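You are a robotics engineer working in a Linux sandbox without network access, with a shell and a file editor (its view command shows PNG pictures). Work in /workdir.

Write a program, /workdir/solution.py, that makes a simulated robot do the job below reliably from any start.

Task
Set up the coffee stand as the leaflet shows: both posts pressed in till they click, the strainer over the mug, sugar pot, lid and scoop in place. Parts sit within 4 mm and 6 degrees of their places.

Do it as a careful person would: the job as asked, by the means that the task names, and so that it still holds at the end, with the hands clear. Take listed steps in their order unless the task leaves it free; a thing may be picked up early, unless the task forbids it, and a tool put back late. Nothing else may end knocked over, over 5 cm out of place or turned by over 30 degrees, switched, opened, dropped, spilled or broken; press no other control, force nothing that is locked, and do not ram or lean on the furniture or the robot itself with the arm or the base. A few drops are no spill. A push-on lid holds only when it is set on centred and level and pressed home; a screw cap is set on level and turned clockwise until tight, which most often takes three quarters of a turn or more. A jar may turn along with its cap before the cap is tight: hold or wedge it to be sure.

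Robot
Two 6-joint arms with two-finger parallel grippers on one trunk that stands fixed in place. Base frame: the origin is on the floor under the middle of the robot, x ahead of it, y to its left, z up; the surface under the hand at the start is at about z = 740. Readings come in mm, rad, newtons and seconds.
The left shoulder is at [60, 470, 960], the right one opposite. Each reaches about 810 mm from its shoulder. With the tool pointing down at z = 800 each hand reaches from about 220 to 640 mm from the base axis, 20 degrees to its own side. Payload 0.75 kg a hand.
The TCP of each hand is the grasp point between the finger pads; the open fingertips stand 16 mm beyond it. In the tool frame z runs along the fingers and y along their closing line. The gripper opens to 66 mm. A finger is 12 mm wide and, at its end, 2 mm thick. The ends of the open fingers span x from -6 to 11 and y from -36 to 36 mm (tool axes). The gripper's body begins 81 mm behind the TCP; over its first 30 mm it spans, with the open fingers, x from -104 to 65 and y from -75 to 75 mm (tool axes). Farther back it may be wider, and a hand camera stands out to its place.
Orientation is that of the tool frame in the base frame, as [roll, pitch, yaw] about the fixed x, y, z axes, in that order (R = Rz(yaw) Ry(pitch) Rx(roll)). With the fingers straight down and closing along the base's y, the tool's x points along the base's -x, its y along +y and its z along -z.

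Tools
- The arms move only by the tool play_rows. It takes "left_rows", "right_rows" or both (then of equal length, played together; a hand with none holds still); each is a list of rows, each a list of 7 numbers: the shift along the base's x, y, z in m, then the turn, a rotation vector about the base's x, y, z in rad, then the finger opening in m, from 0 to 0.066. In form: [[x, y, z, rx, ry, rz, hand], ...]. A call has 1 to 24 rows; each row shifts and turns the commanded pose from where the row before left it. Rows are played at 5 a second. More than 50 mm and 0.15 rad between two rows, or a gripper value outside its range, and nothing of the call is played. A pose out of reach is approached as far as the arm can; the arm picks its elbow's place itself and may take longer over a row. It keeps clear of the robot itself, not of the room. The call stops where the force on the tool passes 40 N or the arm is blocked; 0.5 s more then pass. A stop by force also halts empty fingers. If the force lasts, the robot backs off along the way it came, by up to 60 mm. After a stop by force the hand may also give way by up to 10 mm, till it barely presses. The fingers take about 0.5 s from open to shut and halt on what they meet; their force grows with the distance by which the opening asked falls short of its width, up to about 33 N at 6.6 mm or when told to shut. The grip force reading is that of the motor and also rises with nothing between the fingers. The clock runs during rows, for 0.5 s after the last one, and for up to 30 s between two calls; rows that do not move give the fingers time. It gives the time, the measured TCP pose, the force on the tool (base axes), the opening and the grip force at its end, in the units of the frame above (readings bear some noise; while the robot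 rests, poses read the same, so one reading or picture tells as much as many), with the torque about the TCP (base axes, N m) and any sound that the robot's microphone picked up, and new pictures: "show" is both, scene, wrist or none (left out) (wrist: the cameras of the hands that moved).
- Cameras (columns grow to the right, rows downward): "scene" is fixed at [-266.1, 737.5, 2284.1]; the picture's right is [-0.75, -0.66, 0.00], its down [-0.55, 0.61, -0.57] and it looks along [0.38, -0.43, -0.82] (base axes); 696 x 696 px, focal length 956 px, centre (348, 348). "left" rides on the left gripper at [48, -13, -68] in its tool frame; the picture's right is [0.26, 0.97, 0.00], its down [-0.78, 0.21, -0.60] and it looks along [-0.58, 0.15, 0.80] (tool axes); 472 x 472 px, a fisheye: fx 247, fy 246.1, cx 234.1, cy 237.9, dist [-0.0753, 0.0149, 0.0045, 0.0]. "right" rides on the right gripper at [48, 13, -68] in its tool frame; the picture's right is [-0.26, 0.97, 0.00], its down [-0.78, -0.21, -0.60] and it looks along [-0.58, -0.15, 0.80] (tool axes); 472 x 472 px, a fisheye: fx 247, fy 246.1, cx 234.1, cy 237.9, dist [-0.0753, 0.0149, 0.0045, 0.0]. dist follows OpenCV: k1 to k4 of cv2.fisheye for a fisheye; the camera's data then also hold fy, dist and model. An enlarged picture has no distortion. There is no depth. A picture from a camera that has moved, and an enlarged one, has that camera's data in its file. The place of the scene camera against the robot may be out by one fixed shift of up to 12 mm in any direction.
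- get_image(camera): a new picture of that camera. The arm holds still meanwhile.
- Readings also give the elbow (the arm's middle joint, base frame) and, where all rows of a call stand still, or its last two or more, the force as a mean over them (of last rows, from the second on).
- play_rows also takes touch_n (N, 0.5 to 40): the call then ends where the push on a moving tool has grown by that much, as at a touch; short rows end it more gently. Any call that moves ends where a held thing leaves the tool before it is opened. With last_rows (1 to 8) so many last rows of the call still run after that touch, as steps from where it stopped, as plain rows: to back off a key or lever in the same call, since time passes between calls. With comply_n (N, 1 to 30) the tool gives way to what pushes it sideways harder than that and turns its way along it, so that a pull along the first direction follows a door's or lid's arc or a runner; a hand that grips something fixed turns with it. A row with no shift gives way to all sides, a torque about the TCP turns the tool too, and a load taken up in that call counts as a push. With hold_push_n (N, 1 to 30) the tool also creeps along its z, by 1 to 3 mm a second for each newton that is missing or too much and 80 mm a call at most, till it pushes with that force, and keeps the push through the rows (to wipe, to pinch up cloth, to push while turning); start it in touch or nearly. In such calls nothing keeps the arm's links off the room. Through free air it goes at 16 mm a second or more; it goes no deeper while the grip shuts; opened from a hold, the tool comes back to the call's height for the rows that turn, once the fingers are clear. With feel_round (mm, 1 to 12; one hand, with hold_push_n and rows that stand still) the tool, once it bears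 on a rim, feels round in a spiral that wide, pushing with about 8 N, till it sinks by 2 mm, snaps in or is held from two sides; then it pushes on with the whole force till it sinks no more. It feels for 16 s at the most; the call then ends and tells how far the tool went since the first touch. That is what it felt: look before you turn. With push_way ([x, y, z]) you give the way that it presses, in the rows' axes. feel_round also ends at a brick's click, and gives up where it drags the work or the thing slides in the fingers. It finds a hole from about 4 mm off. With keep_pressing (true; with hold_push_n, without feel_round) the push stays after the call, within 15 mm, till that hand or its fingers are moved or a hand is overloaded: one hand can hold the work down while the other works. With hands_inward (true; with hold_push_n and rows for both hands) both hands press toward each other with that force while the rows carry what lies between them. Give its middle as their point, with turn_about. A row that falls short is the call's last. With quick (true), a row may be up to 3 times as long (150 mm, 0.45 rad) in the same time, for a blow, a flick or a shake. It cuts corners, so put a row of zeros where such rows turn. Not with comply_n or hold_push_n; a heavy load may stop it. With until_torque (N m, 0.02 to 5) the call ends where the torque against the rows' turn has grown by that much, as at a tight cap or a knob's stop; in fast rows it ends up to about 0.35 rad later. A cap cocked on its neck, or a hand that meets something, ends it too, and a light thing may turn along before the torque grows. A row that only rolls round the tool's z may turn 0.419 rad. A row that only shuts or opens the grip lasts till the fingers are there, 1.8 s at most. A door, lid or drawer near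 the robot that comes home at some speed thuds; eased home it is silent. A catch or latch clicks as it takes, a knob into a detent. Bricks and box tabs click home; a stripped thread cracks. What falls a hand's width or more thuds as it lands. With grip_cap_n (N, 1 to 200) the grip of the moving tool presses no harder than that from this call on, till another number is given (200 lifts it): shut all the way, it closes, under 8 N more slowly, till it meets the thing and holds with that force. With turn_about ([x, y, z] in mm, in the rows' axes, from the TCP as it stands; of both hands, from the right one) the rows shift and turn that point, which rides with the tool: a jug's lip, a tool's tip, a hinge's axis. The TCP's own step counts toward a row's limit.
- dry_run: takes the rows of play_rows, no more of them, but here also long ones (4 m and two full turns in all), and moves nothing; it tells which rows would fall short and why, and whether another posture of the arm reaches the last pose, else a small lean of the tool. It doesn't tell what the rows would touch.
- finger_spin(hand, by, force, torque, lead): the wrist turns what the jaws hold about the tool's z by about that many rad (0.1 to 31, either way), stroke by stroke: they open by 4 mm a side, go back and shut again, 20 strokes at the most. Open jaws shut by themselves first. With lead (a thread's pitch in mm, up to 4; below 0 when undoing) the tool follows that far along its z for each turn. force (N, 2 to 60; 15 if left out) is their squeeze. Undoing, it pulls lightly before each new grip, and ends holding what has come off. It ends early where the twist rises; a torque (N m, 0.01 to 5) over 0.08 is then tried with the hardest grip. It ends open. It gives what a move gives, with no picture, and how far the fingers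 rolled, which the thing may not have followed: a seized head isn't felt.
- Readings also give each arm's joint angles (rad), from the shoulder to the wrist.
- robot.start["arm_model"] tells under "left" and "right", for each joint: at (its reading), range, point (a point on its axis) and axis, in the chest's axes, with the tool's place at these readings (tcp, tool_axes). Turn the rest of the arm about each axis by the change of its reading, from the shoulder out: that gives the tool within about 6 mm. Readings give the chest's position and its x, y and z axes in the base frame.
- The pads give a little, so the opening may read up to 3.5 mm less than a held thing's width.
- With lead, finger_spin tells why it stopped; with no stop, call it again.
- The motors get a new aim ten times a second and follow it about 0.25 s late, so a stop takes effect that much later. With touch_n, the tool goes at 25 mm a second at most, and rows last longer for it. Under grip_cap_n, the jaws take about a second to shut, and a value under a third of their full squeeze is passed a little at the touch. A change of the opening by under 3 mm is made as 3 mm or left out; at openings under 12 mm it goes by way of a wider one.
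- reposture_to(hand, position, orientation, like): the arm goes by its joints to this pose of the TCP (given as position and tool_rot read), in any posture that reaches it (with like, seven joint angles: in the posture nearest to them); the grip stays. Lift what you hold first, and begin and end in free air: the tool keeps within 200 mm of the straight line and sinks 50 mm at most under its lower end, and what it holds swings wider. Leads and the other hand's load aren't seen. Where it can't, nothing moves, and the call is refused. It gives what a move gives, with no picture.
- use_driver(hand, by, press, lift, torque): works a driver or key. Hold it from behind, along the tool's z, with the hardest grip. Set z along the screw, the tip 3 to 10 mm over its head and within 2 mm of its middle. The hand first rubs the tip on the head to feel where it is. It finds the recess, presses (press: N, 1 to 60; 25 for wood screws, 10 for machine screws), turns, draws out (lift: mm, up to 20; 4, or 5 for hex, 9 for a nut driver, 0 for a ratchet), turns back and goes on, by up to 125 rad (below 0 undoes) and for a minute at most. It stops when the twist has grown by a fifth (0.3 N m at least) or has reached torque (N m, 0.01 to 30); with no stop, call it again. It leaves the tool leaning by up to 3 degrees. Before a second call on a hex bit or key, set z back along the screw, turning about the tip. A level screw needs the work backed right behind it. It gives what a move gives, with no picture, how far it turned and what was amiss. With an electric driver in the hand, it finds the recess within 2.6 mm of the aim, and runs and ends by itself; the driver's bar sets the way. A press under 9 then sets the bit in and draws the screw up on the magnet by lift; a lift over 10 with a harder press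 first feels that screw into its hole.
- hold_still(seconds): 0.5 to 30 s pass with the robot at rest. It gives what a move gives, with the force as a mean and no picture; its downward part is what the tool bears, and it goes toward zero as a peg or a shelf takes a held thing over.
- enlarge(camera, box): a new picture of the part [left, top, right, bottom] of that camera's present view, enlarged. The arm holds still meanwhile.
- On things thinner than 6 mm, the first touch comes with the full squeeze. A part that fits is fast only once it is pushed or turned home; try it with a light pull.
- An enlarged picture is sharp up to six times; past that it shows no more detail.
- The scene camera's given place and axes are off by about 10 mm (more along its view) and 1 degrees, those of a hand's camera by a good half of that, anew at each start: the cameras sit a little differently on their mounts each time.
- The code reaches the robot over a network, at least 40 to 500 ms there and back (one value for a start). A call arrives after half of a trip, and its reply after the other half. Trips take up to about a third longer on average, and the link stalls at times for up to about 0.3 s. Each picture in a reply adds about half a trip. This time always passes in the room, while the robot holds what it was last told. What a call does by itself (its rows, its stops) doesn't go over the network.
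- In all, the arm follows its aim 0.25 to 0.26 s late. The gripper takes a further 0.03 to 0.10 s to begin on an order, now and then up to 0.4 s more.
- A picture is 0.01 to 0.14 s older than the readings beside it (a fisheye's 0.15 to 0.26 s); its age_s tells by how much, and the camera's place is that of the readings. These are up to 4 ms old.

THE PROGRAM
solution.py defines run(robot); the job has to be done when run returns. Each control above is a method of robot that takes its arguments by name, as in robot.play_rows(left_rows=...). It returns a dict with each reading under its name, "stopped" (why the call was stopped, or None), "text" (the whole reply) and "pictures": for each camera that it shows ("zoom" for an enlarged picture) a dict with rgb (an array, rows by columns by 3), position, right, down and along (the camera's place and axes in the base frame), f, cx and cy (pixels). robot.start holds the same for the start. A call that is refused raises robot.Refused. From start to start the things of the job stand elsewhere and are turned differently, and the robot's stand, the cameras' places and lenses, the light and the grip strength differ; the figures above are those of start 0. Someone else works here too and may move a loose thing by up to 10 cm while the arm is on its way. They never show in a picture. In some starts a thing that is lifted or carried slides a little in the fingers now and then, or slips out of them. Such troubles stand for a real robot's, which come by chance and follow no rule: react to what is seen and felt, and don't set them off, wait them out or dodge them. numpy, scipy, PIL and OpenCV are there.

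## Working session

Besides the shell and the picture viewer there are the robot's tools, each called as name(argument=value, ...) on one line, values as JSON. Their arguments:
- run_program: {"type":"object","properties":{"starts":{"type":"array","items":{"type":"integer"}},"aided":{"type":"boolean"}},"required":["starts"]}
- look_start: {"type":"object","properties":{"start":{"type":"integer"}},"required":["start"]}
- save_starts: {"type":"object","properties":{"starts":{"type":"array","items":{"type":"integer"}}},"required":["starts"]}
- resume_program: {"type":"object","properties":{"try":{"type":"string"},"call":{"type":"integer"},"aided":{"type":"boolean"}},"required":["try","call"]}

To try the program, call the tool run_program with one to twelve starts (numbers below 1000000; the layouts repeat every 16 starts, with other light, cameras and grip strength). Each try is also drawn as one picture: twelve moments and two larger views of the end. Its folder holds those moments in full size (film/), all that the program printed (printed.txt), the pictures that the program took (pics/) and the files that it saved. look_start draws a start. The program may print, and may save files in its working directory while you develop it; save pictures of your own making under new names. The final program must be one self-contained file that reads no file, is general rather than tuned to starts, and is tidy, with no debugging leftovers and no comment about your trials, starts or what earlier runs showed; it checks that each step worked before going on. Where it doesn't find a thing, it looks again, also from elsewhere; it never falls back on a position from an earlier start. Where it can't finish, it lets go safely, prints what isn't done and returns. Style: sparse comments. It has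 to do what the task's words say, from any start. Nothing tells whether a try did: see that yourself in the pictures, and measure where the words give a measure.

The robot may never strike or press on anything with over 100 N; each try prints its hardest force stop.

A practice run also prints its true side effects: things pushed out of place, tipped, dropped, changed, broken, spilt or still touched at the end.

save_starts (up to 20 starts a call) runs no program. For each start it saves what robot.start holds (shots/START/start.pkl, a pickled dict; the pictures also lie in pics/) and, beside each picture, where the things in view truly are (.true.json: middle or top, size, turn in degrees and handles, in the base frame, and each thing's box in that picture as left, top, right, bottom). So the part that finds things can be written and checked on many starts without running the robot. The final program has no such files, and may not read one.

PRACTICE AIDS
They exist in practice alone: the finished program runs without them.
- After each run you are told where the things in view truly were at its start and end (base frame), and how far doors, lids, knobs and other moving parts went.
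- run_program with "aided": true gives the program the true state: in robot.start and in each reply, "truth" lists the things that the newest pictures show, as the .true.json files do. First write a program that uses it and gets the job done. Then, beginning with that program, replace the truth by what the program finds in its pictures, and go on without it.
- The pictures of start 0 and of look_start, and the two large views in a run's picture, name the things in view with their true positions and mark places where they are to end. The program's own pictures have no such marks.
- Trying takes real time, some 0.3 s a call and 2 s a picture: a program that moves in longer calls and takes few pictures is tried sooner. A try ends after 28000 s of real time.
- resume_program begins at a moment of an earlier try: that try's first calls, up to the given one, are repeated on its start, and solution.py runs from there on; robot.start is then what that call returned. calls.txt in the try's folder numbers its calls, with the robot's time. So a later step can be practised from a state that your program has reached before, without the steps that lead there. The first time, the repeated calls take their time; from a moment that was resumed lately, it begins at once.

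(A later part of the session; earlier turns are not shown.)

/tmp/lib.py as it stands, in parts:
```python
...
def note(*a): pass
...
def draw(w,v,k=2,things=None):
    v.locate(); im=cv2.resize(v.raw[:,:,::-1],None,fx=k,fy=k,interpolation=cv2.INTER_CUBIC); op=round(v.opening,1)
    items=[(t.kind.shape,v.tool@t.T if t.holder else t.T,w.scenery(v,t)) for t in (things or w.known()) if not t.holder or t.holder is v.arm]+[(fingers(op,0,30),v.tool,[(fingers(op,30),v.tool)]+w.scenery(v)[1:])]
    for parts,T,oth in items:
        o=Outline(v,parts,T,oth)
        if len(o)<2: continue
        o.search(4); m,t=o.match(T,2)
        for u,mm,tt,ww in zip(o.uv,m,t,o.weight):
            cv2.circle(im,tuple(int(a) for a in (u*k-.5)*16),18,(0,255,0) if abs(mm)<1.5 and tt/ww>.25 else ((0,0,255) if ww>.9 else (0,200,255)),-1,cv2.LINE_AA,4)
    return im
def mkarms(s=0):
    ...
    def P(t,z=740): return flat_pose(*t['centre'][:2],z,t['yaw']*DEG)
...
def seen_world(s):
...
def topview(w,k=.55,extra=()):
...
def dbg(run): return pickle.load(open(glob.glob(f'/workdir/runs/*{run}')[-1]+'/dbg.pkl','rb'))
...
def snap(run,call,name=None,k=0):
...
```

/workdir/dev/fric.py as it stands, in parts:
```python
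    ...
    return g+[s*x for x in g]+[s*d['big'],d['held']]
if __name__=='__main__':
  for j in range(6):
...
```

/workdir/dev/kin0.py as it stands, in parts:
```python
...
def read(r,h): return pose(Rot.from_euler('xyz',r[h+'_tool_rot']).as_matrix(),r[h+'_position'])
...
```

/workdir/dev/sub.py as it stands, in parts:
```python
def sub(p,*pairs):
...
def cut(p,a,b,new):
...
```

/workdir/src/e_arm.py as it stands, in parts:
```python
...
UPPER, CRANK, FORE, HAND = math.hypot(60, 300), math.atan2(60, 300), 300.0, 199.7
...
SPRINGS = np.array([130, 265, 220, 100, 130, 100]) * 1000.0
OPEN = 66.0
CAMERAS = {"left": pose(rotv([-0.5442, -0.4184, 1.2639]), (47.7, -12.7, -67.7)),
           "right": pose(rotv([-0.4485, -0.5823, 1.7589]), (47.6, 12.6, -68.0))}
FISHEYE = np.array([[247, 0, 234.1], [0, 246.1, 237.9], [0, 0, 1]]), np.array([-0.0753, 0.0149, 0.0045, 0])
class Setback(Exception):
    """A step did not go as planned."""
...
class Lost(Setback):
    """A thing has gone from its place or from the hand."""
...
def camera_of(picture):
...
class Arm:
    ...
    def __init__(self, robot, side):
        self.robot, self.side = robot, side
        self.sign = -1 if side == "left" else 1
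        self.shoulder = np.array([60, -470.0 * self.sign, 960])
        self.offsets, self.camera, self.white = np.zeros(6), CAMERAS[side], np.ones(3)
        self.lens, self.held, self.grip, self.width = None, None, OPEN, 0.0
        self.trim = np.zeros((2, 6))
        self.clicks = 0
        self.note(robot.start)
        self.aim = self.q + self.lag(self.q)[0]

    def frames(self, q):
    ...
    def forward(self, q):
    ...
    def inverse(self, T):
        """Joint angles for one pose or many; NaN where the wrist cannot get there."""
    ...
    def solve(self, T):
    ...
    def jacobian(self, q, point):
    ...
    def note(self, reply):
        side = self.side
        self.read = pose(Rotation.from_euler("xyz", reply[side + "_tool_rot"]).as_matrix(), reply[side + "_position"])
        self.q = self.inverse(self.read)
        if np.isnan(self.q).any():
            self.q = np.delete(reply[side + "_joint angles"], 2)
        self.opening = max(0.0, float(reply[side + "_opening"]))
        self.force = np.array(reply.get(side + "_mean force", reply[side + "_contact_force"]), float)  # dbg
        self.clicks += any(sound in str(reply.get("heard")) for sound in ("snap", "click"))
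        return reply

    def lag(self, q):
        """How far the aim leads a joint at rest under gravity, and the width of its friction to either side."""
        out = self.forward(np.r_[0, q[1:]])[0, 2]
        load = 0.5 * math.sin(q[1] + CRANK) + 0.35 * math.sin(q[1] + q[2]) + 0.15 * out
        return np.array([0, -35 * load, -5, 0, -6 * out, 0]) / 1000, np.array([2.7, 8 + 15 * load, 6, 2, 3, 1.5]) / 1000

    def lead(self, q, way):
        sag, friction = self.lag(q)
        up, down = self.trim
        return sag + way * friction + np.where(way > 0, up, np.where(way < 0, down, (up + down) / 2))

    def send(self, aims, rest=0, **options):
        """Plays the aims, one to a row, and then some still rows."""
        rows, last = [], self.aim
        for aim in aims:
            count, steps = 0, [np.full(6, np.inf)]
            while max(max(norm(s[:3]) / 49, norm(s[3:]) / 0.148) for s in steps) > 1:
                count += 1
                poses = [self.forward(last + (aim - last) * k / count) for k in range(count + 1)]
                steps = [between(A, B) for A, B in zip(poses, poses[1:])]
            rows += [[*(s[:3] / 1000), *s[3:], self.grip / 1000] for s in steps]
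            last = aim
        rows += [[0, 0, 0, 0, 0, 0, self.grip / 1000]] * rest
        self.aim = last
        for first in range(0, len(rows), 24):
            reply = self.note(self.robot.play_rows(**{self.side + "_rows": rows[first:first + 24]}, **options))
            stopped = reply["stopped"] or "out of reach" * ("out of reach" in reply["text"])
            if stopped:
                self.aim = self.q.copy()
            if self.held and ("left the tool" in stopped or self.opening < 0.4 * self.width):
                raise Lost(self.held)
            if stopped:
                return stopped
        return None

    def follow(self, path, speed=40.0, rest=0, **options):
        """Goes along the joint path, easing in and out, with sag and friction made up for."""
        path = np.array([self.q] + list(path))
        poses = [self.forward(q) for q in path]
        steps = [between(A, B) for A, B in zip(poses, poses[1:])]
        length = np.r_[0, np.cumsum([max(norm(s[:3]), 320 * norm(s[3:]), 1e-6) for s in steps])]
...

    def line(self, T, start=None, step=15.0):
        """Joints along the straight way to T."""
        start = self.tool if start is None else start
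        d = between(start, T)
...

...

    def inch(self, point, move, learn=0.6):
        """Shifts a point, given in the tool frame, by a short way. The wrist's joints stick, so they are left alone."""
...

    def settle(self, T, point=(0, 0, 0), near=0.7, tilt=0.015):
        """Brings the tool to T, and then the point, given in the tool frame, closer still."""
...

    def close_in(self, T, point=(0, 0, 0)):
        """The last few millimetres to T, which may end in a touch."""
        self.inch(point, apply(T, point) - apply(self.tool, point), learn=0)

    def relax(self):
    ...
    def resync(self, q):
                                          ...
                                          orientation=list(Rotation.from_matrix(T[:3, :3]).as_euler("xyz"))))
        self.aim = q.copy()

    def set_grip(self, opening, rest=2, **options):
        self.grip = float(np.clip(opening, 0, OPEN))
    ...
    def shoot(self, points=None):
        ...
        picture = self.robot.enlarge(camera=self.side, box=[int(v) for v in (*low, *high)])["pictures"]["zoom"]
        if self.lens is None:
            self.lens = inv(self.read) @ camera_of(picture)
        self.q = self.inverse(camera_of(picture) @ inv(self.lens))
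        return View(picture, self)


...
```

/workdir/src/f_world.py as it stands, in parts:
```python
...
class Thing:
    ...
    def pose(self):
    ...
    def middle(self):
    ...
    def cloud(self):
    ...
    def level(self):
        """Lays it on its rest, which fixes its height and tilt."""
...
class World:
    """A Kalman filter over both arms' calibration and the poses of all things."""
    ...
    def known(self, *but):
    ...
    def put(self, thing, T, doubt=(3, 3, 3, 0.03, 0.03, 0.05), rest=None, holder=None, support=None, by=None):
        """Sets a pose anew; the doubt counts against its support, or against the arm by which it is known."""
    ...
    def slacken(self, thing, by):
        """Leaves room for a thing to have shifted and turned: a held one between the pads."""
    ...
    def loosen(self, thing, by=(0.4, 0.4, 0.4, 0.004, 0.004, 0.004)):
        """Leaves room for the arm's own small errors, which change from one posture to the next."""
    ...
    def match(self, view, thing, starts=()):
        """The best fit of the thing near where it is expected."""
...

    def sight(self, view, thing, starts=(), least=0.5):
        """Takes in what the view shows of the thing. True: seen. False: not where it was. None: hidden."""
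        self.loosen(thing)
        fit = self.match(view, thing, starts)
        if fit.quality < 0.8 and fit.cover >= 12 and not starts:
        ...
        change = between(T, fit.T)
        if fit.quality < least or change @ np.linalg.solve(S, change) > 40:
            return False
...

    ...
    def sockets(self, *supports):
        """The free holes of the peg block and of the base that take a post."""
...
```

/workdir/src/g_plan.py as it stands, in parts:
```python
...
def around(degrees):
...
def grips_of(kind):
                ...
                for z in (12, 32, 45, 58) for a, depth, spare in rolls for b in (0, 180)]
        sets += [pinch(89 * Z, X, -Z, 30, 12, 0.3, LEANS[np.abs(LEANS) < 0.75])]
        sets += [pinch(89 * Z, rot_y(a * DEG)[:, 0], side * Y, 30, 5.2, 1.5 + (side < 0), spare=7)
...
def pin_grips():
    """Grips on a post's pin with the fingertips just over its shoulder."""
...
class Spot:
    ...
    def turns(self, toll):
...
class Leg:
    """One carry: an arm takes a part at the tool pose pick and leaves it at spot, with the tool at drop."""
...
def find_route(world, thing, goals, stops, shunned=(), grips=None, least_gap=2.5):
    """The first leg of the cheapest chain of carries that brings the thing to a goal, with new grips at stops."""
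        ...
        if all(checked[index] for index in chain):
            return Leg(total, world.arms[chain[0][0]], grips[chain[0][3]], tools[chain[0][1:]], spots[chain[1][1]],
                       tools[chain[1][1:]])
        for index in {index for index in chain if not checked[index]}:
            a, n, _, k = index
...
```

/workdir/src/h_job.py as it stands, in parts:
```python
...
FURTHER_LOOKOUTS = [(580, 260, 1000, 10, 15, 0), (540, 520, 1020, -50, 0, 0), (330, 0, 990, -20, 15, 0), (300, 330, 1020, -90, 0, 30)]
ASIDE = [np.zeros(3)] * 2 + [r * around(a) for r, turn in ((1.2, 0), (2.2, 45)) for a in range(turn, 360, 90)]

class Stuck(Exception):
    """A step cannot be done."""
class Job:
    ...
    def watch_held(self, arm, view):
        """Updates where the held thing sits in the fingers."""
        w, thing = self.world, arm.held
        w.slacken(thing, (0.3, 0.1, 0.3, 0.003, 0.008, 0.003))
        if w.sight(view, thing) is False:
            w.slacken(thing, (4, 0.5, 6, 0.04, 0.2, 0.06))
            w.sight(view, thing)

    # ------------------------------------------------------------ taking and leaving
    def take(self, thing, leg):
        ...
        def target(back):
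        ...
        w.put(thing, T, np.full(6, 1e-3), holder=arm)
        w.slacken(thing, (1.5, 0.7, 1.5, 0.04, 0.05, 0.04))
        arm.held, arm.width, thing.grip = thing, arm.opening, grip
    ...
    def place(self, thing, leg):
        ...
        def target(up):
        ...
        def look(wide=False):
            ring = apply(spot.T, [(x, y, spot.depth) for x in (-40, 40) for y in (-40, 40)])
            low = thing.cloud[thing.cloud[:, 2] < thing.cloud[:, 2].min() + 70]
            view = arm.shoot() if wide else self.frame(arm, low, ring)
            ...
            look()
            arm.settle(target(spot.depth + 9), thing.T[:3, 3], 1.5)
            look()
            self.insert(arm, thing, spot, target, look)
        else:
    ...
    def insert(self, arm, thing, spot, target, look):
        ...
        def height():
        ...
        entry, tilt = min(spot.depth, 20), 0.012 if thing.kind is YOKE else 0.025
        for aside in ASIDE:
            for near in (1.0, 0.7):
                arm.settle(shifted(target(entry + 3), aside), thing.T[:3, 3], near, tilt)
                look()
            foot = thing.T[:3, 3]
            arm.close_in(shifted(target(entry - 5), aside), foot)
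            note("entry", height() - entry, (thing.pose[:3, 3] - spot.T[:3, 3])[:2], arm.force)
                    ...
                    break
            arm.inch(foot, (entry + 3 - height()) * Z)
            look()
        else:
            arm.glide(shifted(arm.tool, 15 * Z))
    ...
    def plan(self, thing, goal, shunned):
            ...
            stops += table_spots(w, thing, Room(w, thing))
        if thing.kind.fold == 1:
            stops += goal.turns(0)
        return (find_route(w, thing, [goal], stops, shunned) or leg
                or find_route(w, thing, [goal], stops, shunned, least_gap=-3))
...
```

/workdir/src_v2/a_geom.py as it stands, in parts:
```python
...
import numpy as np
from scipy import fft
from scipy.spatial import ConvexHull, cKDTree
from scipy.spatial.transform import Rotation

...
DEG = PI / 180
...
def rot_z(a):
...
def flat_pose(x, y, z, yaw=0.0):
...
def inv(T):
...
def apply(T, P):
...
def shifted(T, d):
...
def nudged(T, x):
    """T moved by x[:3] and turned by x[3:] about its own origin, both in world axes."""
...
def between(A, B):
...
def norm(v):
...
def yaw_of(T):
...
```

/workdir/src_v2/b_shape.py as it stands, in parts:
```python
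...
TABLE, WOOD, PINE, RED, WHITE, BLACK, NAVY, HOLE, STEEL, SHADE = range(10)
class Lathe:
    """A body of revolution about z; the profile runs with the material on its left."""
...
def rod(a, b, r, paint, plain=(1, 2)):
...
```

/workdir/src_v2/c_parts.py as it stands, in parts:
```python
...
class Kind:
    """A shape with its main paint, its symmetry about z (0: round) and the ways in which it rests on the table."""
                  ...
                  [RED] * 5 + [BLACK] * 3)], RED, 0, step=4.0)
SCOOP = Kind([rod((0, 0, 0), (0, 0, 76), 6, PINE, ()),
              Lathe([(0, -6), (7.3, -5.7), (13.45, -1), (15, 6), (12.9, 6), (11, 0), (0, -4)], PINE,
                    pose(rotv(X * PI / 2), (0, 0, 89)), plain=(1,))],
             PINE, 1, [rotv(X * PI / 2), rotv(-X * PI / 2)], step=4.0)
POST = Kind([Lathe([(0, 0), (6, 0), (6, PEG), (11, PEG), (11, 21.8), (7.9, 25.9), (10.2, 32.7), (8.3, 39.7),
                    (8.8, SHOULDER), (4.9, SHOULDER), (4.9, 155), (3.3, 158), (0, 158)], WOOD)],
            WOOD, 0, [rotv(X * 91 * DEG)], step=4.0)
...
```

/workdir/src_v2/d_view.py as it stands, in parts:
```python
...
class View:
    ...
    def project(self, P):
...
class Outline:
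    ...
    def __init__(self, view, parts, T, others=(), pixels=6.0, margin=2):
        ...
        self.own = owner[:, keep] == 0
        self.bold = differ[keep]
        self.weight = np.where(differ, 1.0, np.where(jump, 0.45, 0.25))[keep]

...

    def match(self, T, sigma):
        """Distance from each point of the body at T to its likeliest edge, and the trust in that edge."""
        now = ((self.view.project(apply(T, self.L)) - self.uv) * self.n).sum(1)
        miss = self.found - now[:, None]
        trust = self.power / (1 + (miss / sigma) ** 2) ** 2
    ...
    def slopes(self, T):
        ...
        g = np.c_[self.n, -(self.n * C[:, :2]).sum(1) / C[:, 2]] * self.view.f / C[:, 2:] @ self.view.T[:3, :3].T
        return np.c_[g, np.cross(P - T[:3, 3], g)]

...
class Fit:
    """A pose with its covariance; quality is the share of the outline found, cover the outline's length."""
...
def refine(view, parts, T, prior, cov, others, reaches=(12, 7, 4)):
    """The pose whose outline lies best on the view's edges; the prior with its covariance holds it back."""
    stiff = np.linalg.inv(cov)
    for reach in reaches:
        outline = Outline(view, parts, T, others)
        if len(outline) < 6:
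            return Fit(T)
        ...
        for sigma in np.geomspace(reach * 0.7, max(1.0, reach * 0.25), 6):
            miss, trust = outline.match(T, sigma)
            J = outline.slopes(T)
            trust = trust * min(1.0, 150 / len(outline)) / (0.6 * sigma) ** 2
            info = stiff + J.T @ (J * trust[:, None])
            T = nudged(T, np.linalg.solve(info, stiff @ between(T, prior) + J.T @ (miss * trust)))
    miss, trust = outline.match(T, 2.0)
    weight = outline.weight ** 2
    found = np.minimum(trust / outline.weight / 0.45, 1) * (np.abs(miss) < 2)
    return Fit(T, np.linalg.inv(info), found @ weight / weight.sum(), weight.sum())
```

```bash
cd /workdir && cp -r src src_v3 && python3 - <<'E'
exec(open('dev/sub.py').read())
sub('src/c_parts.py',"SCOOP = Kind([rod((0, 0, 0), (0, 0, 76), 6, PINE, ()),","SCOOP = Kind([Lathe([(0, 0), (4.1, 0), (6, 2), (6, 76), (0, 76)], PINE),")
sub('src/d_view.py',
"""        self.bold = differ[keep]
""","""        self.outward = self.own[0] * 1.0 - self.own[1]
        self.bold = differ[keep]
""",
'''    def match(self, T, sigma):
        """Distance from each point of the body at T to its likeliest edge, and the trust in that edge."""
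        now = ((self.view.project(apply(T, self.L)) - self.uv) * self.n).sum(1)
''','''    def match(self, T, sigma, swell=0.0):
        """Distance from each point of the body at T to its likeliest edge, and the trust in that edge."""
        now = ((self.view.project(apply(T, self.L)) - self.uv) * self.n).sum(1) + swell * self.outward
''',"np.c_[g, np.cross(P - T[:3, 3], g)]","np.c_[g, np.cross(P - T[:3, 3], g), self.outward]",
'''covariance holds it back."""
    stiff = np.linalg.inv(cov)
''','''covariance holds it back.

    Light makes outlines swell or shrink by a pixel or so. That is fitted too, lest it be taken for nearness."""
    stiff, swell = block_diag(np.linalg.inv(cov), 1 / 0.7 ** 2), 0.0
''',"""            miss, trust = outline.match(T, sigma)
""","""            miss, trust = outline.match(T, sigma, swell)
""","""            T = nudged(T, np.linalg.solve(info, stiff @ between(T, prior) + J.T @ (miss * trust)))
    miss, trust = outline.match(T, 2.0)
""","""            step = np.linalg.solve(info, stiff @ np.r_[between(T, prior), -swell] + J.T @ (miss * trust))
            T, swell = nudged(T, step[:6]), float(np.clip(swell + step[6], -1.5, 1.5))
    miss, trust = outline.match(T, 2.0, swell)
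""","Fit(T, np.linalg.inv(info), found","Fit(T, np.linalg.inv(info)[:6, :6], found")
sub('src/a_geom.py',"from scipy import fft\n","from scipy import fft\nfrom scipy.linalg import block_diag\n")
sub('src/f_world.py',"def sight(self, view, thing, starts=(), least=0.5):","def sight(self, view, thing, starts=(), least=0.5, gate=40):",
"""        self.loosen(thing)
        fit = self.match""","""        if not thing.holder:
            self.loosen(thing)
        fit = self.match""","np.linalg.solve(S, change) > 40","np.linalg.solve(S, change) > gate")
sub('src/e_arm.py',"""        self.lens, self.held, self.grip, self.width = None, None, OPEN, 0.0
        self.trim = np.zeros((2, 6))
        self.clicks = 0
        self.note(robot.start)
        self.aim = self.q + self.lag(self.q)[0]
""","""        self.held, self.grip, self.width, self.clicks = None, OPEN, 0.0, 0
        self.trim, self.way, self.bias = np.zeros((2, 6)), np.zeros(6), np.zeros(6)
        self.note(robot.start)
        self.set_aim(self.q + self.lag(self.q)[0])
        lens = inv(self.read) @ camera_of(robot.start["pictures"][side])
        self.lens = lens if norm(between(lens, self.camera)[:3]) > 2.2 else self.camera
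""","self.q = self.inverse(self.read)\n","self.q = self.inverse(nudged(self.read, self.bias))\n")
cut('src/e_arm.py',"    def lag(self, q):","    def line(self",'''    def lag(self, q):
        """How far the aim leads a joint at rest under gravity, and the width of its friction to either side."""
        upper, fore, out = math.sin(q[1] + CRANK), math.sin(q[1] + q[2]), self.forward(np.r_[0, q[1:]])[0, 2]
        sag = [0, 2 - 17.5 * upper - 16.5 * fore - 1.6 * out, -1.5 - 3 * fore - 4.6 * out,
               8 * math.sin(q[3]) * math.sin(q[4]), -1 - 2 * out, 0]
        return np.array(sag) / 1000, np.array([2.3, 5.2 + 10.5 * upper + 7.7 * fore, 5.3, 2, 2.5, 2]) / 1000

    def lead(self, q, way):
        sag, friction = self.lag(q)
        up, down = self.trim
        return sag + way * friction + ((1 + way) * up + (1 - way) * down) / 2

    def set_aim(self, q):
        self.aim, self.command = q.copy(), self.forward(q)

    def row(self, T):
        """The row that takes the commanded pose to T."""
        step = np.round(between(self.command, T) / METRES, 4)
        self.command = nudged(self.command, step * METRES)
        return [*step, self.grip / 1000]

    def send(self, aims, rest=0, **options):
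        """Plays the aims, one to a row, and then some still rows."""
        rows = []
        for aim in aims:
            count, steps = 0, [np.full(6, np.inf)]
            while max(max(norm(s[:3]) / 49, norm(s[3:]) / 0.148) for s in steps) > 1:
                count += 1
                poses = [self.forward(q) for q in np.linspace(self.aim, aim, count + 1)]
                steps = [between(A, B) for A, B in zip(poses, poses[1:])]
            rows += [self.row(T) for T in poses[1:]]
            self.aim = aim
        rows += [[0, 0, 0, 0, 0, 0, self.grip / 1000]] * rest
        for first in range(0, len(rows), 24):
            reply = self.note(self.robot.play_rows(**{self.side + "_rows": rows[first:first + 24]}, **options))
            stopped = reply["stopped"] or "out of reach" * ("out of reach" in reply["text"])
            if stopped:
                self.set_aim(self.q)
            if self.held and ("left the tool" in stopped or self.opening < 0.4 * self.width):
                raise Lost(self.held)
            if stopped:
                return stopped
        return None

    def head(self, dq):
        """Notes which way each joint turns last."""
        self.way = np.where(np.abs(dq) > 0.0005, np.sign(dq), self.way)

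    def follow(self, path, speed=40.0, rest=0, **options):
        """Goes along the joint path, easing in and out, with sag and friction made up for."""
        path = np.array([self.q] + list(path))
        poses = [self.forward(q) for q in path]
        steps = [between(A, B) for A, B in zip(poses, poses[1:])]
        length = np.r_[0, np.cumsum([max(norm(s[:3]), 320 * norm(s[3:]), 1e-6) for s in steps])]
        count = math.ceil(length[-1] / speed)
        pace = np.minimum(1, 0.4 * np.minimum(np.arange(1, count + 3), np.arange(count + 2, 0, -1))) if count > 1 else [1]
        marks = np.r_[0, np.cumsum(pace)] / np.sum(pace) * length[-1]
        points = np.array([np.interp(marks, length, joint) for joint in path.T]).T
        aims = []
        for last, q in zip(points, points[1:]):
            self.head(q - last)
            aims.append(q + self.lead(q, self.way))
        return self.send(aims, rest, **options)

    def learn(self, goal, rate):
        """Trims the lead by what a move in free air fell short."""
        share = np.where(np.outer([1, -1], self.way) < 0, [0.6, 0.6, 0.9, 1, 1, 1], 1)
        self.trim += share * np.clip(goal - self.q, -0.025, 0.025) * rate

    def go(self, path, speed=40.0, rest=2, **options):
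        stopped = self.follow(path, speed, rest, **options)
        if stopped:
            raise Setback("the %s arm stopped: %s" % (self.side, stopped))
        self.learn(path[-1], 0.5 if rest > 1 else 0)

''')
cut('src/e_arm.py',"    def inch(self","    def settle(self",'''    def inch(self, point, move, learn=0.7):
        """Shifts a point, given in the tool frame, by a short way. The wrist's joints stick, so they stay as they are."""
        dq = np.r_[np.linalg.solve(self.jacobian(self.q, apply(self.tool, point))[:3, :3], move), 0, 0, 0]
        goal = self.q + dq
        self.head(dq)
        if not self.send(np.linspace(self.q, goal, math.ceil(norm(move) / 3) + 1) + self.lead(goal, self.way), 3):
            self.learn(goal, learn)

''')
sub('src/e_arm.py','''    def close_in(self, T, point=(0, 0, 0)):
        """The last few millimetres to T, which may end in a touch."""
        self.inch(point, apply(T, point) - apply(self.tool, point), learn=0)
''','''    def close_in(self, T, point=(0, 0, 0), learn=0.0):
        """The last few millimetres to T. Nothing is to be learnt from a move that may end in a touch."""
        self.inch(point, apply(T, point) - apply(self.tool, point), learn)
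''',"        self.aim = q.copy()\n\n    def set_grip","        self.set_aim(q)\n\n    def set_grip",
"""        if self.lens is None:
            self.lens = inv(self.read) @ camera_of(picture)
        self.q = self.inverse(camera_of(picture) @ inv(self.lens))
""","""        T = camera_of(picture) @ inv(self.lens)
        self.q, self.bias = self.inverse(T), between(self.read, T)
""","OPEN = 66.0\n","OPEN = 66.0\nMETRES = np.array([1000, 1000, 1000, 1, 1, 1])\n")
sub('src/h_job.py',"""        w.slacken(thing, (0.3, 0.1, 0.3, 0.003, 0.008, 0.003))
        if w.sight(view, thing) is False:
            w.slacken(thing, (4, 0.5, 6, 0.04, 0.2, 0.06))
            w.sight(view, thing)
""","""        for slack, gate in ((0.15, 12), (1.5, 30), (12, 40)):
            w.slacken(thing, slack * np.array([0.4, 0.08, 0.5, 0.004, 0.015, 0.005]))
            if w.sight(view, thing, gate=gate) is not False:
                break
""","(1.5, 0.7, 1.5, 0.04, 0.05, 0.04)","(1.3, 0.7, 1.3, 0.04, 0.035, 0.04)",
"thing.cloud[:, 2].min() + 70]","thing.cloud[:, 2].min() + (70 if thing.kind is POST else 110)]",
"""            arm.settle(target(spot.depth + 9), thing.T[:3, 3], 1.5)
            look()
            self.insert""","""            if spot.depth > 20:
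                arm.settle(target(spot.depth + 9), thing.T[:3, 3], 1.5)
                look()
            self.insert""",
"""        for aside in ASIDE:
            for near in (1.0, 0.7):
                arm.settle(shifted(target(entry + 3), aside), thing.T[:3, 3], near, tilt)
                look()
            foot = thing.T[:3, 3]
            arm.close_in""","""        sight = (thing.pose - arm.tool @ arm.camera)[:2, 3]
        for aside in ASIDE @ rot_z(math.atan2(sight[1], sight[0])).T:
            arm.settle(shifted(target(entry + 9), aside), thing.T[:3, 3], 3.0, tilt)
            look()
            for up in (5.5, 3):
                arm.close_in(shifted(target(entry + up), aside), thing.T[:3, 3], 0.7)
                note("  stair", height() - entry, (thing.pose[:3, 3] - spot.T[:3, 3] - aside)[:2])
            look()
            foot = thing.T[:3, 3]
            if norm((thing.pose[:3, 3] - spot.T[:3, 3] - aside)[:2]) > 0.9:
                arm.close_in(shifted(target(entry + 1.7), aside), foot, 0.7)
                note("  stair", height() - entry, (thing.pose[:3, 3] - spot.T[:3, 3] - aside)[:2])
            arm.close_in""","""            arm.inch(foot, (entry + 3 - height()) * Z)
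            look()
""","""            arm.inch(foot, (entry + 9 - height()) * Z)
""","ASIDE = [np.zeros(3)] * 2 + [r * around(a) for r, turn in ((1.2, 0), (2.2, 45)) for a in range(turn, 360, 90)]",
"""# Shifts for new tries at a hole: along the line of sight, where a picture tells least, and across it.
ASIDE = np.array([(0, 0, 0), (0, 0, 0), (-1.6, 0, 0), (1.6, 0, 0), (0, 1.3, 0), (0, -1.3, 0), (-3.3, 0, 0), (3.3, 0, 0)])""")
E
sed -i 's/m,t=o.match(T,2)/m,t=o.match(T,2)/' dev/lib.py
cat > dev/t_refit.py <<'E'
exec(open('/workdir/dev/lib.py').read())
run=sys.argv[1]; name=sys.argv[2]; calls=[s[0] for s in dbg(run)['snaps'] if s[1]==name and int(sys.argv[3])<=s[0]<=int(sys.argv[4])]
w0=None
for c in sorted(set(calls)):
    w,v,t=snap(run,c,name)
    if w0 is not None: t.T=T; w.P[t.slot]=0; w.P[:,t.slot]=0; w.P[t.slot,t.slot]=P
    w0=w; job=Job.__new__(Job); job.world=w; A=t.T.copy(); job.watch_held(t.holder,v); T=t.T; P=w.P[t.slot,t.slot].copy()
    print(c,round(t.quality,2),T[:3,3],between(A,T)[3:]/DEG,np.sqrt(np.diag(P))[:3])
E
export OMP_NUM_THREADS=1 OPENBLAS_NUM_THREADS=1; python3 dev/t_refit.py 012_start31 scoop 164 230; python3 -c "
exec(open('dev/lib.py').read())
print([ (s[0],s[7]['things']['scoop'][0][:3,3].round(1).tolist()) for s in dbg('012_start31')['snaps'] if s[1]=='scoop' and 164<=s[0]<230][::3])"
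```

```text
164 0.99 [45.6   0.28 27.91] [-1.05  0.34  0.21] [0.28 0.23 0.62]
166 0.84 [45.66  0.32 27.7 ] [0.19 0.05 0.04] [0.22 0.18 0.53]
167 0.85 [45.71  0.34 27.51] [0.16 0.18 0.07] [0.19 0.15 0.5 ]
171 0.82 [45.65  0.31 27.43] [0.15 0.13 0.02] [0.17 0.14 0.47]
174 0.67 [45.64  0.3  27.39] [ 0.02  0.06 -0.01] [0.17 0.13 0.46]
177 0.64 [45.72  0.3  27.25] [ 0.06  0.14 -0.  ] [0.17 0.13 0.45]
180 0.69 [45.69  0.28 27.22] [-0.02  0.04 -0.03] [0.16 0.12 0.45]
182 0.66 [45.71  0.27 27.13] [ 0.03  0.12 -0.01] [0.16 0.12 0.45]
186 0.66 [45.68  0.27 27.12] [-0.01  0.03 -0.01] [0.16 0.12 0.44]
189 0.66 [45.66  0.28 27.12] [0.04 0.02 0.03] [0.16 0.12 0.44]
193 0.65 [45.66  0.27 27.08] [-0.06  0.03 -0.03] [0.16 0.12 0.44]
196 0.64 [45.66  0.26 27.02] [ 0.01  0.08 -0.  ] [0.16 0.12 0.44]
199 0.63 [45.68  0.28 26.98] [0.03 0.09 0.03] [0.16 0.11 0.44]
202 0.66 [45.69  0.28 26.93] [-0.01  0.07 -0.01] [0.16 0.11 0.44]
204 0.66 [45.68  0.28 26.9 ] [-0.03  0.05 -0.01] [0.16 0.11 0.44]
207 0.68 [45.69  0.3  26.85] [-0.    0.07  0.02] [0.16 0.11 0.44]
210 0.65 [45.75  0.31 26.75] [-0.    0.13  0.01] [0.16 0.11 0.44]
212 0.64 [45.78  0.31 26.66] [0.02 0.11 0.02] [0.16 0.11 0.44]
215 0.63 [45.84  0.3  26.54] [-0.01  0.16 -0.02] [0.15 0.11 0.44]
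219 0.6 [45.88  0.29 26.43] [0.03 0.13 0.  ] [0.16 0.11 0.44]
221 0.66 [45.92  0.28 26.31] [ 0.02  0.14 -0.  ] [0.15 0.11 0.44]
224 0.65 [45.94  0.28 26.19] [0.03 0.15 0.  ] [0.16 0.11 0.44]
228 0.65 [45.96  0.27 26.1 ] [0.03 0.09 0.  ] [0.15 0.11 0.44]
230 0.66 [45.98  0.26 26.02] [0.06 0.07 0.01] [0.15 0.11 0.43]
[(164, [44.1, -0.2, 28.7]), (171, [44.9, 0.1, 28.7]), (180, [45.5, 0.4, 26.1]), (189, [45.7, 0.7, 24.4]), (199, [45.8, 0.8, 23.8]), (207, [46.0, 0.9, 23.4]), (215, [45.7, 1.0, 22.9]), (224, [45.6, 0.9, 22.0])]
```

```bash
cd /workdir && export OMP_NUM_THREADS=1 OPENBLAS_NUM_THREADS=1 && python3 -c "
exec(open('dev/lib.py').read())
ims=[]
for s in range(16):
    w=seen_world(s); im=topview(w,.42); cv2.putText(im,str(s),(5,25),0,.9,(0,0,0),2); ims.append(cv2.copyMakeBorder(im,1,1,1,1,0))
    print(s,' '.join(f'{t.name[:5]}({t.middle[0]:.0f},{t.middle[1]:.0f}'+(f',{yaw_of(t.T@inv(t.kind.rests[0]))/DEG:.0f})' if t.kind.fold else ')') for t in w.things if t.name not in('post_a','post_b','rest','beaker','leaflet')))
cv2.imwrite('/tmp/a.png',np.vstack([np.hstack(ims[i:i+4]) for i in range(0,16,4)]))
"
```

```text
0 base(319,49,-58) block(608,302,81) mug(508,20,-50) pot(690,-339) lid(368,-292) scoop(594,58,5) yoke(374,293,72) strai(517,-255,-43)
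1 base(400,30,-6) block(552,374,93) mug(429,-104,-122) pot(477,-391) lid(627,64) scoop(664,348,31) yoke(316,280,144) strai(565,-246,-26)
2 base(440,56,-130) block(631,274,88) mug(315,-130,-175) pot(520,-431) lid(400,-285) scoop(637,108,163) yoke(408,272,162) strai(521,-173,-54)
3 base(428,27,-152) block(572,316,74) mug(386,-182,-50) pot(454,-298) lid(705,-220) scoop(669,263,175) yoke(411,257,112) strai(575,-234,-6)
4 base(507,68,-174) block(601,270,104) mug(650,-144,-49) pot(594,-463) lid(327,-171) scoop(434,-108,27) yoke(298,241,108) strai(524,-190,-0)
5 base(568,-19,-86) block(569,326,91) mug(342,-78,-55) pot(508,-300) lid(466,-487) scoop(673,316,131) yoke(367,239,-4) strai(634,-257,-25)
6 base(549,31,28) block(586,255,86) mug(528,-341,-106) pot(350,105) lid(335,-134) scoop(505,381,-55) yoke(440,276,34) strai(594,-181,-17)
7 base(461,93,157) block(599,368,91) mug(382,-302,-106) pot(319,-106) lid(613,-80) scoop(647,201,-10) yoke(414,291,65) strai(671,-192,-20)
8 base(447,-39,162) block(658,284,74) mug(616,-384,23) pot(645,-120) lid(422,-354) scoop(646,32,137) yoke(446,242,50) strai(550,-249,-30)
9 base(495,-16,-13) block(577,266,99) mug(429,-294,116) pot(636,-422) lid(285,-312) scoop(491,100,-101) yoke(342,292,82) strai(586,-275,19)
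10 base(569,188,32) block(607,434,84) mug(352,167,-123) pot(327,-3) lid(565,-254) scoop(467,447,-11) yoke(300,325,160) strai(537,-11,8)
11 base(475,198,175) block(596,383,112) mug(336,9,43) pot(632,-204) lid(665,-371) scoop(523,-50,-145) yoke(371,407,62) strai(547,-170,-1)
12 base(449,-72,151) block(578,219,84) mug(468,-309,137) pot(561,-482) lid(352,-360) scoop(690,226,-145) yoke(320,152,11) strai(594,-279,5)
13 base(599,183,-93) block(582,421,97) mug(410,-98,-145) pot(562,-192) lid(575,-272) scoop(734,435,-167) yoke(314,120,103) strai(528,-64,3)
14 base(451,154,-12) block(623,368,104) mug(632,142,-15) pot(330,-10) lid(426,-162) scoop(664,442,171) yoke(306,391,45) strai(532,-30,-55)
15 base(414,35,-167) block(647,300,95) mug(330,-414,160) pot(343,-255) lid(424,-251) scoop(398,168,-99) yoke(615,68,103) strai(603,-243,-48)
```

View /tmp/a.png

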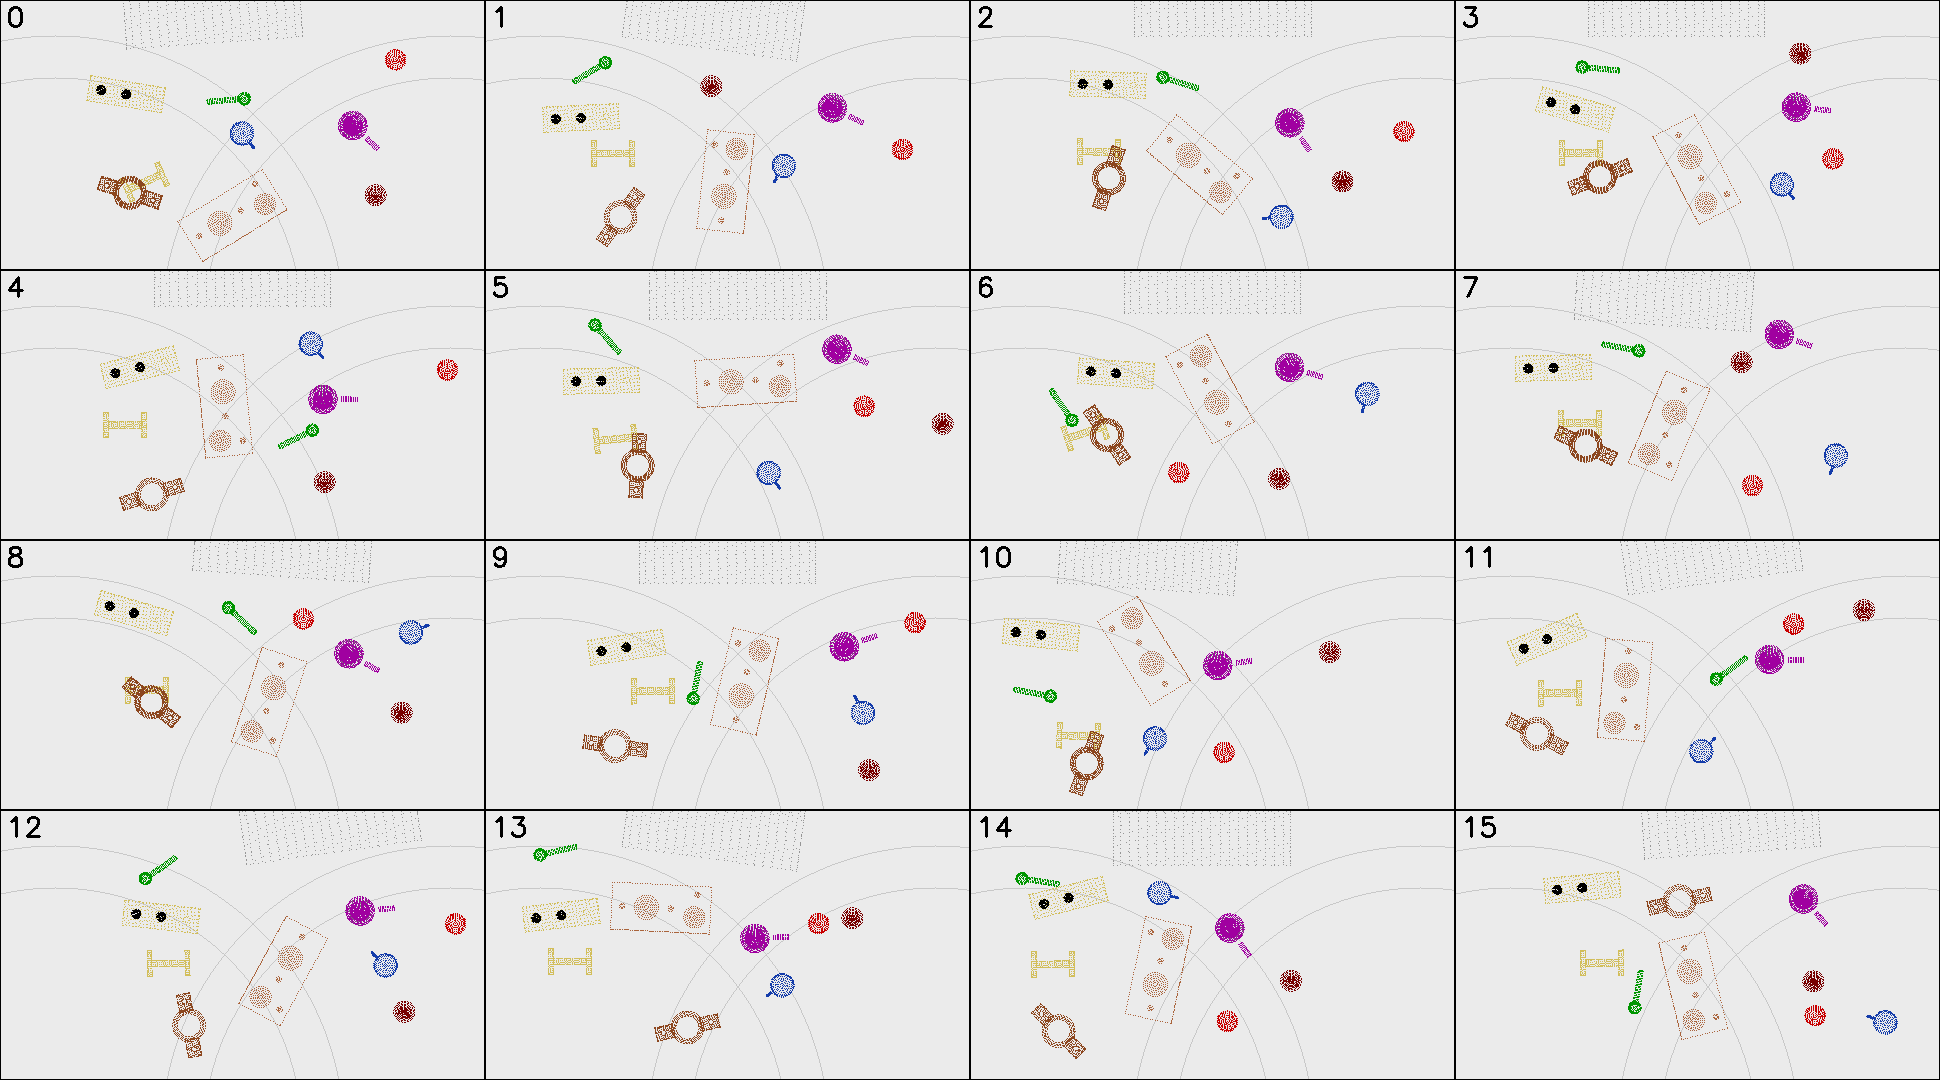

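```bash
cd /workdir && cat > dev/t_plan.py <<'E'
exec(open('/workdir/dev/lib.py').read())
def random_world(s):
    rng=np.random.default_rng(s); w=World(mkarms(0)); U=rng.uniform; dy=U(-50,170) if rng.random()<.6 else U(-50,30)
    def drop(t,x,y,yaw,rest=None,far=735,gap=12):
        for _ in range(3000):
            T=flat_pose(U(*x),U(*y)+dy,0,U(*yaw)*DEG)@(t.kind.rests[0] if rest is None else rest); T=shifted(T,(T[:3,3]-apply(T,t.kind.mid))*[1,1,0]*(t is w.scoop)); P=apply(T,t.kind.cloud)
            if min(norm(apply(T,t.kind.mid)[:2]-a.shoulder[:2]) for a in w.arms)<far and P[:,0].min()>215 and all(cKDTree(o.cloud[:,:2]).query(P[:,:2])[0].min()>gap for o in w.known()): return w.put(t,T)
        raise Exception
    drop(w.leaflet,(870,920),(-30,30),(-8,8),far=2000); drop(w.block,(550,660),(250,330),(74,110)); drop(w.rest,(420,480),(250,310),(85,95))
    drop(w.strainer,(515,670),(-260,-160),(-55,20),pose(p=(0,0,820)),far=680); w.put(w.beaker,flat_pose(*w.strainer.T[:2,3],740)); w.strainer.depth=60
    drop(w.base,(330,600),(-40,80),(0,360),far=680)
    for t in (w.mug,w.pot,w.lid): drop(t,(290,705),(-470,90),(0,360))
    drop(w.scoop,(400,735),(-110,380),(0,360)); T=w.rest.T; w.rest.T=None
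    drop(w.yoke,(300,450) if rng.random()<.85 else (300,650),(0,300),(0,360)); w.rest.T=T
    if cKDTree(w.rest.cloud[:,:2]).query(w.yoke.cloud[:,:2])[0].min()<2: w.yoke.T[2,3]+=12
    for p,x in ((w.post_a,0),(w.post_b,60)): w.put(p,w.block.T@flat_pose(x,0,8),support=w.block); p.depth=14
    return w
def known_world(s):
    w=seen_world(s)
    for t in w.things:
        if t.name in('base','mug','pot','lid','scoop','block'): t.rest=t.kind.rests[0]; t.level()
    for p in (w.post_a,w.post_b): w.put(p,p.T,support=w.block)
    return w
class Dry(Job):
    def __init__(s,w): s.world,s.arms,s.txt,s.total=w,w.arms,'',0
    def pick(s,t,leg):
        w=s.world; A,B=leg.pick,leg.drop
        if not s.txt.split('|')[-1].count(t.name[:4]+t.name[5:6]*(t.kind is POST)+':'): s.txt+=f" {t.name[:4]+t.name[5:6]*(t.kind is POST)}:{leg.cost:.1f}"; s.total+=leg.cost
        s.txt+=f' {leg.arm.side[0].upper()}{math.acos(-A[2,2])/DEG:.0f}'+(f'>{math.acos(-B[2,2])/DEG:.0f}' if abs(A[2,2]-B[2,2])>.02 else '')+'*'*(leg.grip.cost>1.4)+'!'*(leg.gap<2.5)+(leg.spot.support.name[:2] if leg.spot.support and leg.spot is not s.goal else '' if leg.spot.support else 't')
        w.put(t,leg.spot.T,support=leg.spot.support); t.depth=leg.spot.depth; t.fast=leg.spot.clicks
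    def press_again(s,p,g,sh):
        if not find_route(s.world,p,[g],[],(),pin_grips()): raise Stuck('no press')
        p.fast=True; s.txt+=' P'
    def bring(s,t,g,*a,**k): s.goal=g; return Job.bring(s,t,g,*a,**k)
def dry(s):
    w=known_world(s) if s<16 else random_world(s); j=Dry(w); t=time.time()
    if hasattr(j,'look_ahead'): j.look_ahead(); j.txt+=' |'
    for th,g in j.steps():
        try: j.bring(th,g)
        except Stuck as e: j.txt+=f' FAIL-{th.name}'; w.put(th,g.T,support=g.support)
        j.txt+=' |'
    print(s,f'{time.time()-t:.0f}s {j.total:.0f}',j.txt,flush=True)
if __name__=='__main__':
  for s in eval(sys.argv[1]): dry(s)
E
python3 - <<'E'
exec(open('/workdir/dev/sub.py').read())
sub('src/g_plan.py',"""            return Leg(total, world.arms[chain[0][0]], grips[chain[0][3]], tools[chain[0][1:]], spots[chain[1][1]],
                       tools[chain[1][1:]])
""","""            leg = Leg(total, world.arms[chain[0][0]], grips[chain[0][3]], tools[chain[0][1:]], spots[chain[1][1]],
                      tools[chain[1][1:]])
            leg.gap = least_gap  # dbg
            return leg
""","""        sets += [pinch(89 * Z, X, -Z, 30, 12""","""        sets += [pinch(50 * Z, around(a + b), around(a + b + 90), 12, 7, 0.3, leans=np.array([0, 20, 35, 46, 56, -20, -35, -46, -56]) * DEG)
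                 for a in range(45, 136, 15) for b in (0, 180)]
        sets += [pinch(89 * Z, X, -Z, 30, 12""")
sub('src/h_job.py',"""        if thing.kind.fold == 1:
            stops += goal.turns(0)
""","""        if thing.kind is SCOOP:
            stops += [turn for spot in w.sockets(w.base, w.block) for turn in spot.turns(0.5)[::2]]
        if thing.kind.fold == 1:
            stops += goal.turns(0)
""")
E
export OMP_NUM_THREADS=1 OPENBLAS_NUM_THREADS=1; (python3 dev/t_plan.py "range(0,16,2)" > /tmp/p0 2>&1 & python3 dev/t_plan.py "range(1,16,2)" > /tmp/p1 2>&1; wait); sort -n /tmp/p0 /tmp/p1
```

```text
0 6s 10  mug:1.5 L35 | pot:0.4 R28 | lid:0.1 R10 | scoo:7.3 L30t L35>62* | postb:0.0 L10 | posta:0.1 L10 | yoke:0.5 L26>20 | stra:0.3 R10 |
1 6s 7  mug:0.1 R10 | pot:0.3 R20 | lid:1.2 L35 | scoo:5.3 L12t L35>55 | postb:0.1 L10 | posta:0.0 L0 | yoke:0.1 L10 | stra:0.1 R10 |
2 7s 18  mug:0.9 L28 | pot:0.1 R10 | lid:0.1 R10 | scoo:13.7 L32*t R35>57* | posta:0.2 L20 | postb:0.2 L20 | yoke:0.2 L5 | stra:2.5 R45 |
3 5s 22  mug:1.0 R28 | pot:0.0 R0 | lid:5.9 R37*! | scoo:8.8 L22*t R20>70 | postb:0.2 L20 | posta:0.1 L10 | yoke:0.5 L19 | stra:5.6 R10be R46 |
4 3s 19  mug:6.6 R35*t L28 | pot:0.5 R28 | lid:0.5 R28 | scoo:4.2 R0t R41>49 | posta:0.7 L35 | postb:0.2 L20 | yoke:0.4 L20 | stra:5.4 R0be L46 |
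5 7s 23  mug:1.2 L35 | pot:0.2 R20 | lid:0.2 R20 | scoo:15.7 L16!t L37>55ba R52* | postb:2.0 L46 | posta:0.4 L28 | yoke:1.3 L36 | stra:1.4 R43 |
6 4s 15  mug:1.5 R41 | pot:1.6 L41 | lid:1.4 L41 | scoo:6.6 L28>62bl L35 | posta:0.7 L35 | postb:0.4 L28 | yoke:1.2 L28>35 | stra:2.0 R31 |
7 1s 17  mug:1.6 R41 | pot:0.3 L20 | lid:1.3 R35 | scoo:7.4 L22*t L37>55 | postb:0.4 L28 | posta:0.0 L10 | yoke:0.4 L5 | stra:6.0 R46yo L41 |
8 3s 10  mug:0.2 R20 | pot:2.2 R35 | lid:0.1 R10 | FAIL-scoop | postb:1.8 L46 | posta:0.4 L28 | yoke:0.9 L35>28 | stra:4.5 R0be R38 |
9 1s 10  mug:0.8 R28 | pot:0.6 R28 | lid:0.6 R35 | scoo:6.5 L41>68* | posta:0.8 L35 | postb:0.1 L10 | yoke:0.3 L20 | stra:0.5 R18 |
10 1s 10  mug:0.2 L10 | pot:0.4 L28 | lid:3.4 R0t L28 | scoo:2.6 L37>55 | posta:0.2 L20 | postb:0.0 L10 | yoke:0.4 L14>20 | stra:2.9 L40 |
11 1s 17  mug:0.0 L0 | pot:5.3 R20*t L0 | lid:3.2 R20t L0 | scoo:2.4 L37>55 | posta:0.1 L10 | postb:0.0 L10 | yoke:0.2 L10 | stra:5.8 R10be L48 |
12 2s 7  mug:0.2 R10 | pot:0.0 R10 | lid:0.1 R10 | FAIL-scoop | posta:3.5 L62 | postb:0.5 L28 | yoke:1.1 L35 | stra:1.5 R38 |
13 7s 29  mug:1.1 L35 | pot:3.4 R10t L20 | lid:3.4 R0t L20 | scoo:15.6 L28>74*bl L0ba L41 | postb:0.3 L20 | posta:0.1 L10 | yoke:0.5 L19 | stra:4.6 R35be L35 |
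14 2s 15  mug:2.3 L46 | pot:0.0 L10 | lid:3.1 R0t L10 | scoo:7.8 L41>60*ba L10 | postb:0.0 L10 | posta:0.1 L10 | yoke:0.3 L20 | stra:1.6 R38 |
15 6s 15  mug:1.3 R41 | pot:0.1 R10 | lid:0.1 R10 | scoo:6.7 L30t R20>70 | posta:0.2 L20 | postb:0.2 L20 | yoke:0.9 L35 | stra:5.9 R36yo L10 |
```

```bash
cd /workdir && export OMP_NUM_THREADS=1 OPENBLAS_NUM_THREADS=1; cat > dev/plans.sh <<'E'
cd /workdir; export OMP_NUM_THREADS=1 OPENBLAS_NUM_THREADS=1
python3 dev/t_plan.py "list($1)[::2]" > /tmp/p0 2>&1 & python3 dev/t_plan.py "list($1)[1::2]" > /tmp/p1 2>&1; wait; sort -n /tmp/p0 /tmp/p1 > /tmp/plans
E
sh dev/plans.sh "range(100,220)"; grep -c . /tmp/plans; grep -c FAIL /tmp/plans; grep -o "FAIL-[a-z]*" /tmp/plans | sort | uniq -c; grep -o "[a-z]*:[^|]*!" /tmp/plans | cut -c1-4 | sort | uniq -c; grep FAIL /tmp/plans | awk '{printf "%s ", $1; for(i=1;i<=NF;i++) if($i ~ /FAIL/) printf "%s ", substr($i,6); printf "; "}'
```

```text
120
30
      4 FAIL-lid
      5 FAIL-mug
      8 FAIL-pot
     17 FAIL-scoop
      1 lid:
      2 mug:
      2 scoo
      1 stra
104 lid ; 106 scoop ; 113 scoop ; 115 mug ; 124 scoop ; 132 mug ; 133 pot ; 137 mug ; 139 pot scoop ; 142 pot ; 144 scoop ; 145 pot lid ; 151 scoop ; 160 lid ; 162 scoop ; 163 scoop ; 166 scoop ; 173 scoop ; 179 pot ; 184 mug ; 186 scoop ; 188 scoop ; 191 lid scoop ; 196 pot scoop ; 201 pot ; 210 pot ; 211 mug ; 214 scoop ; 215 scoop ; 218 scoop ; 
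```

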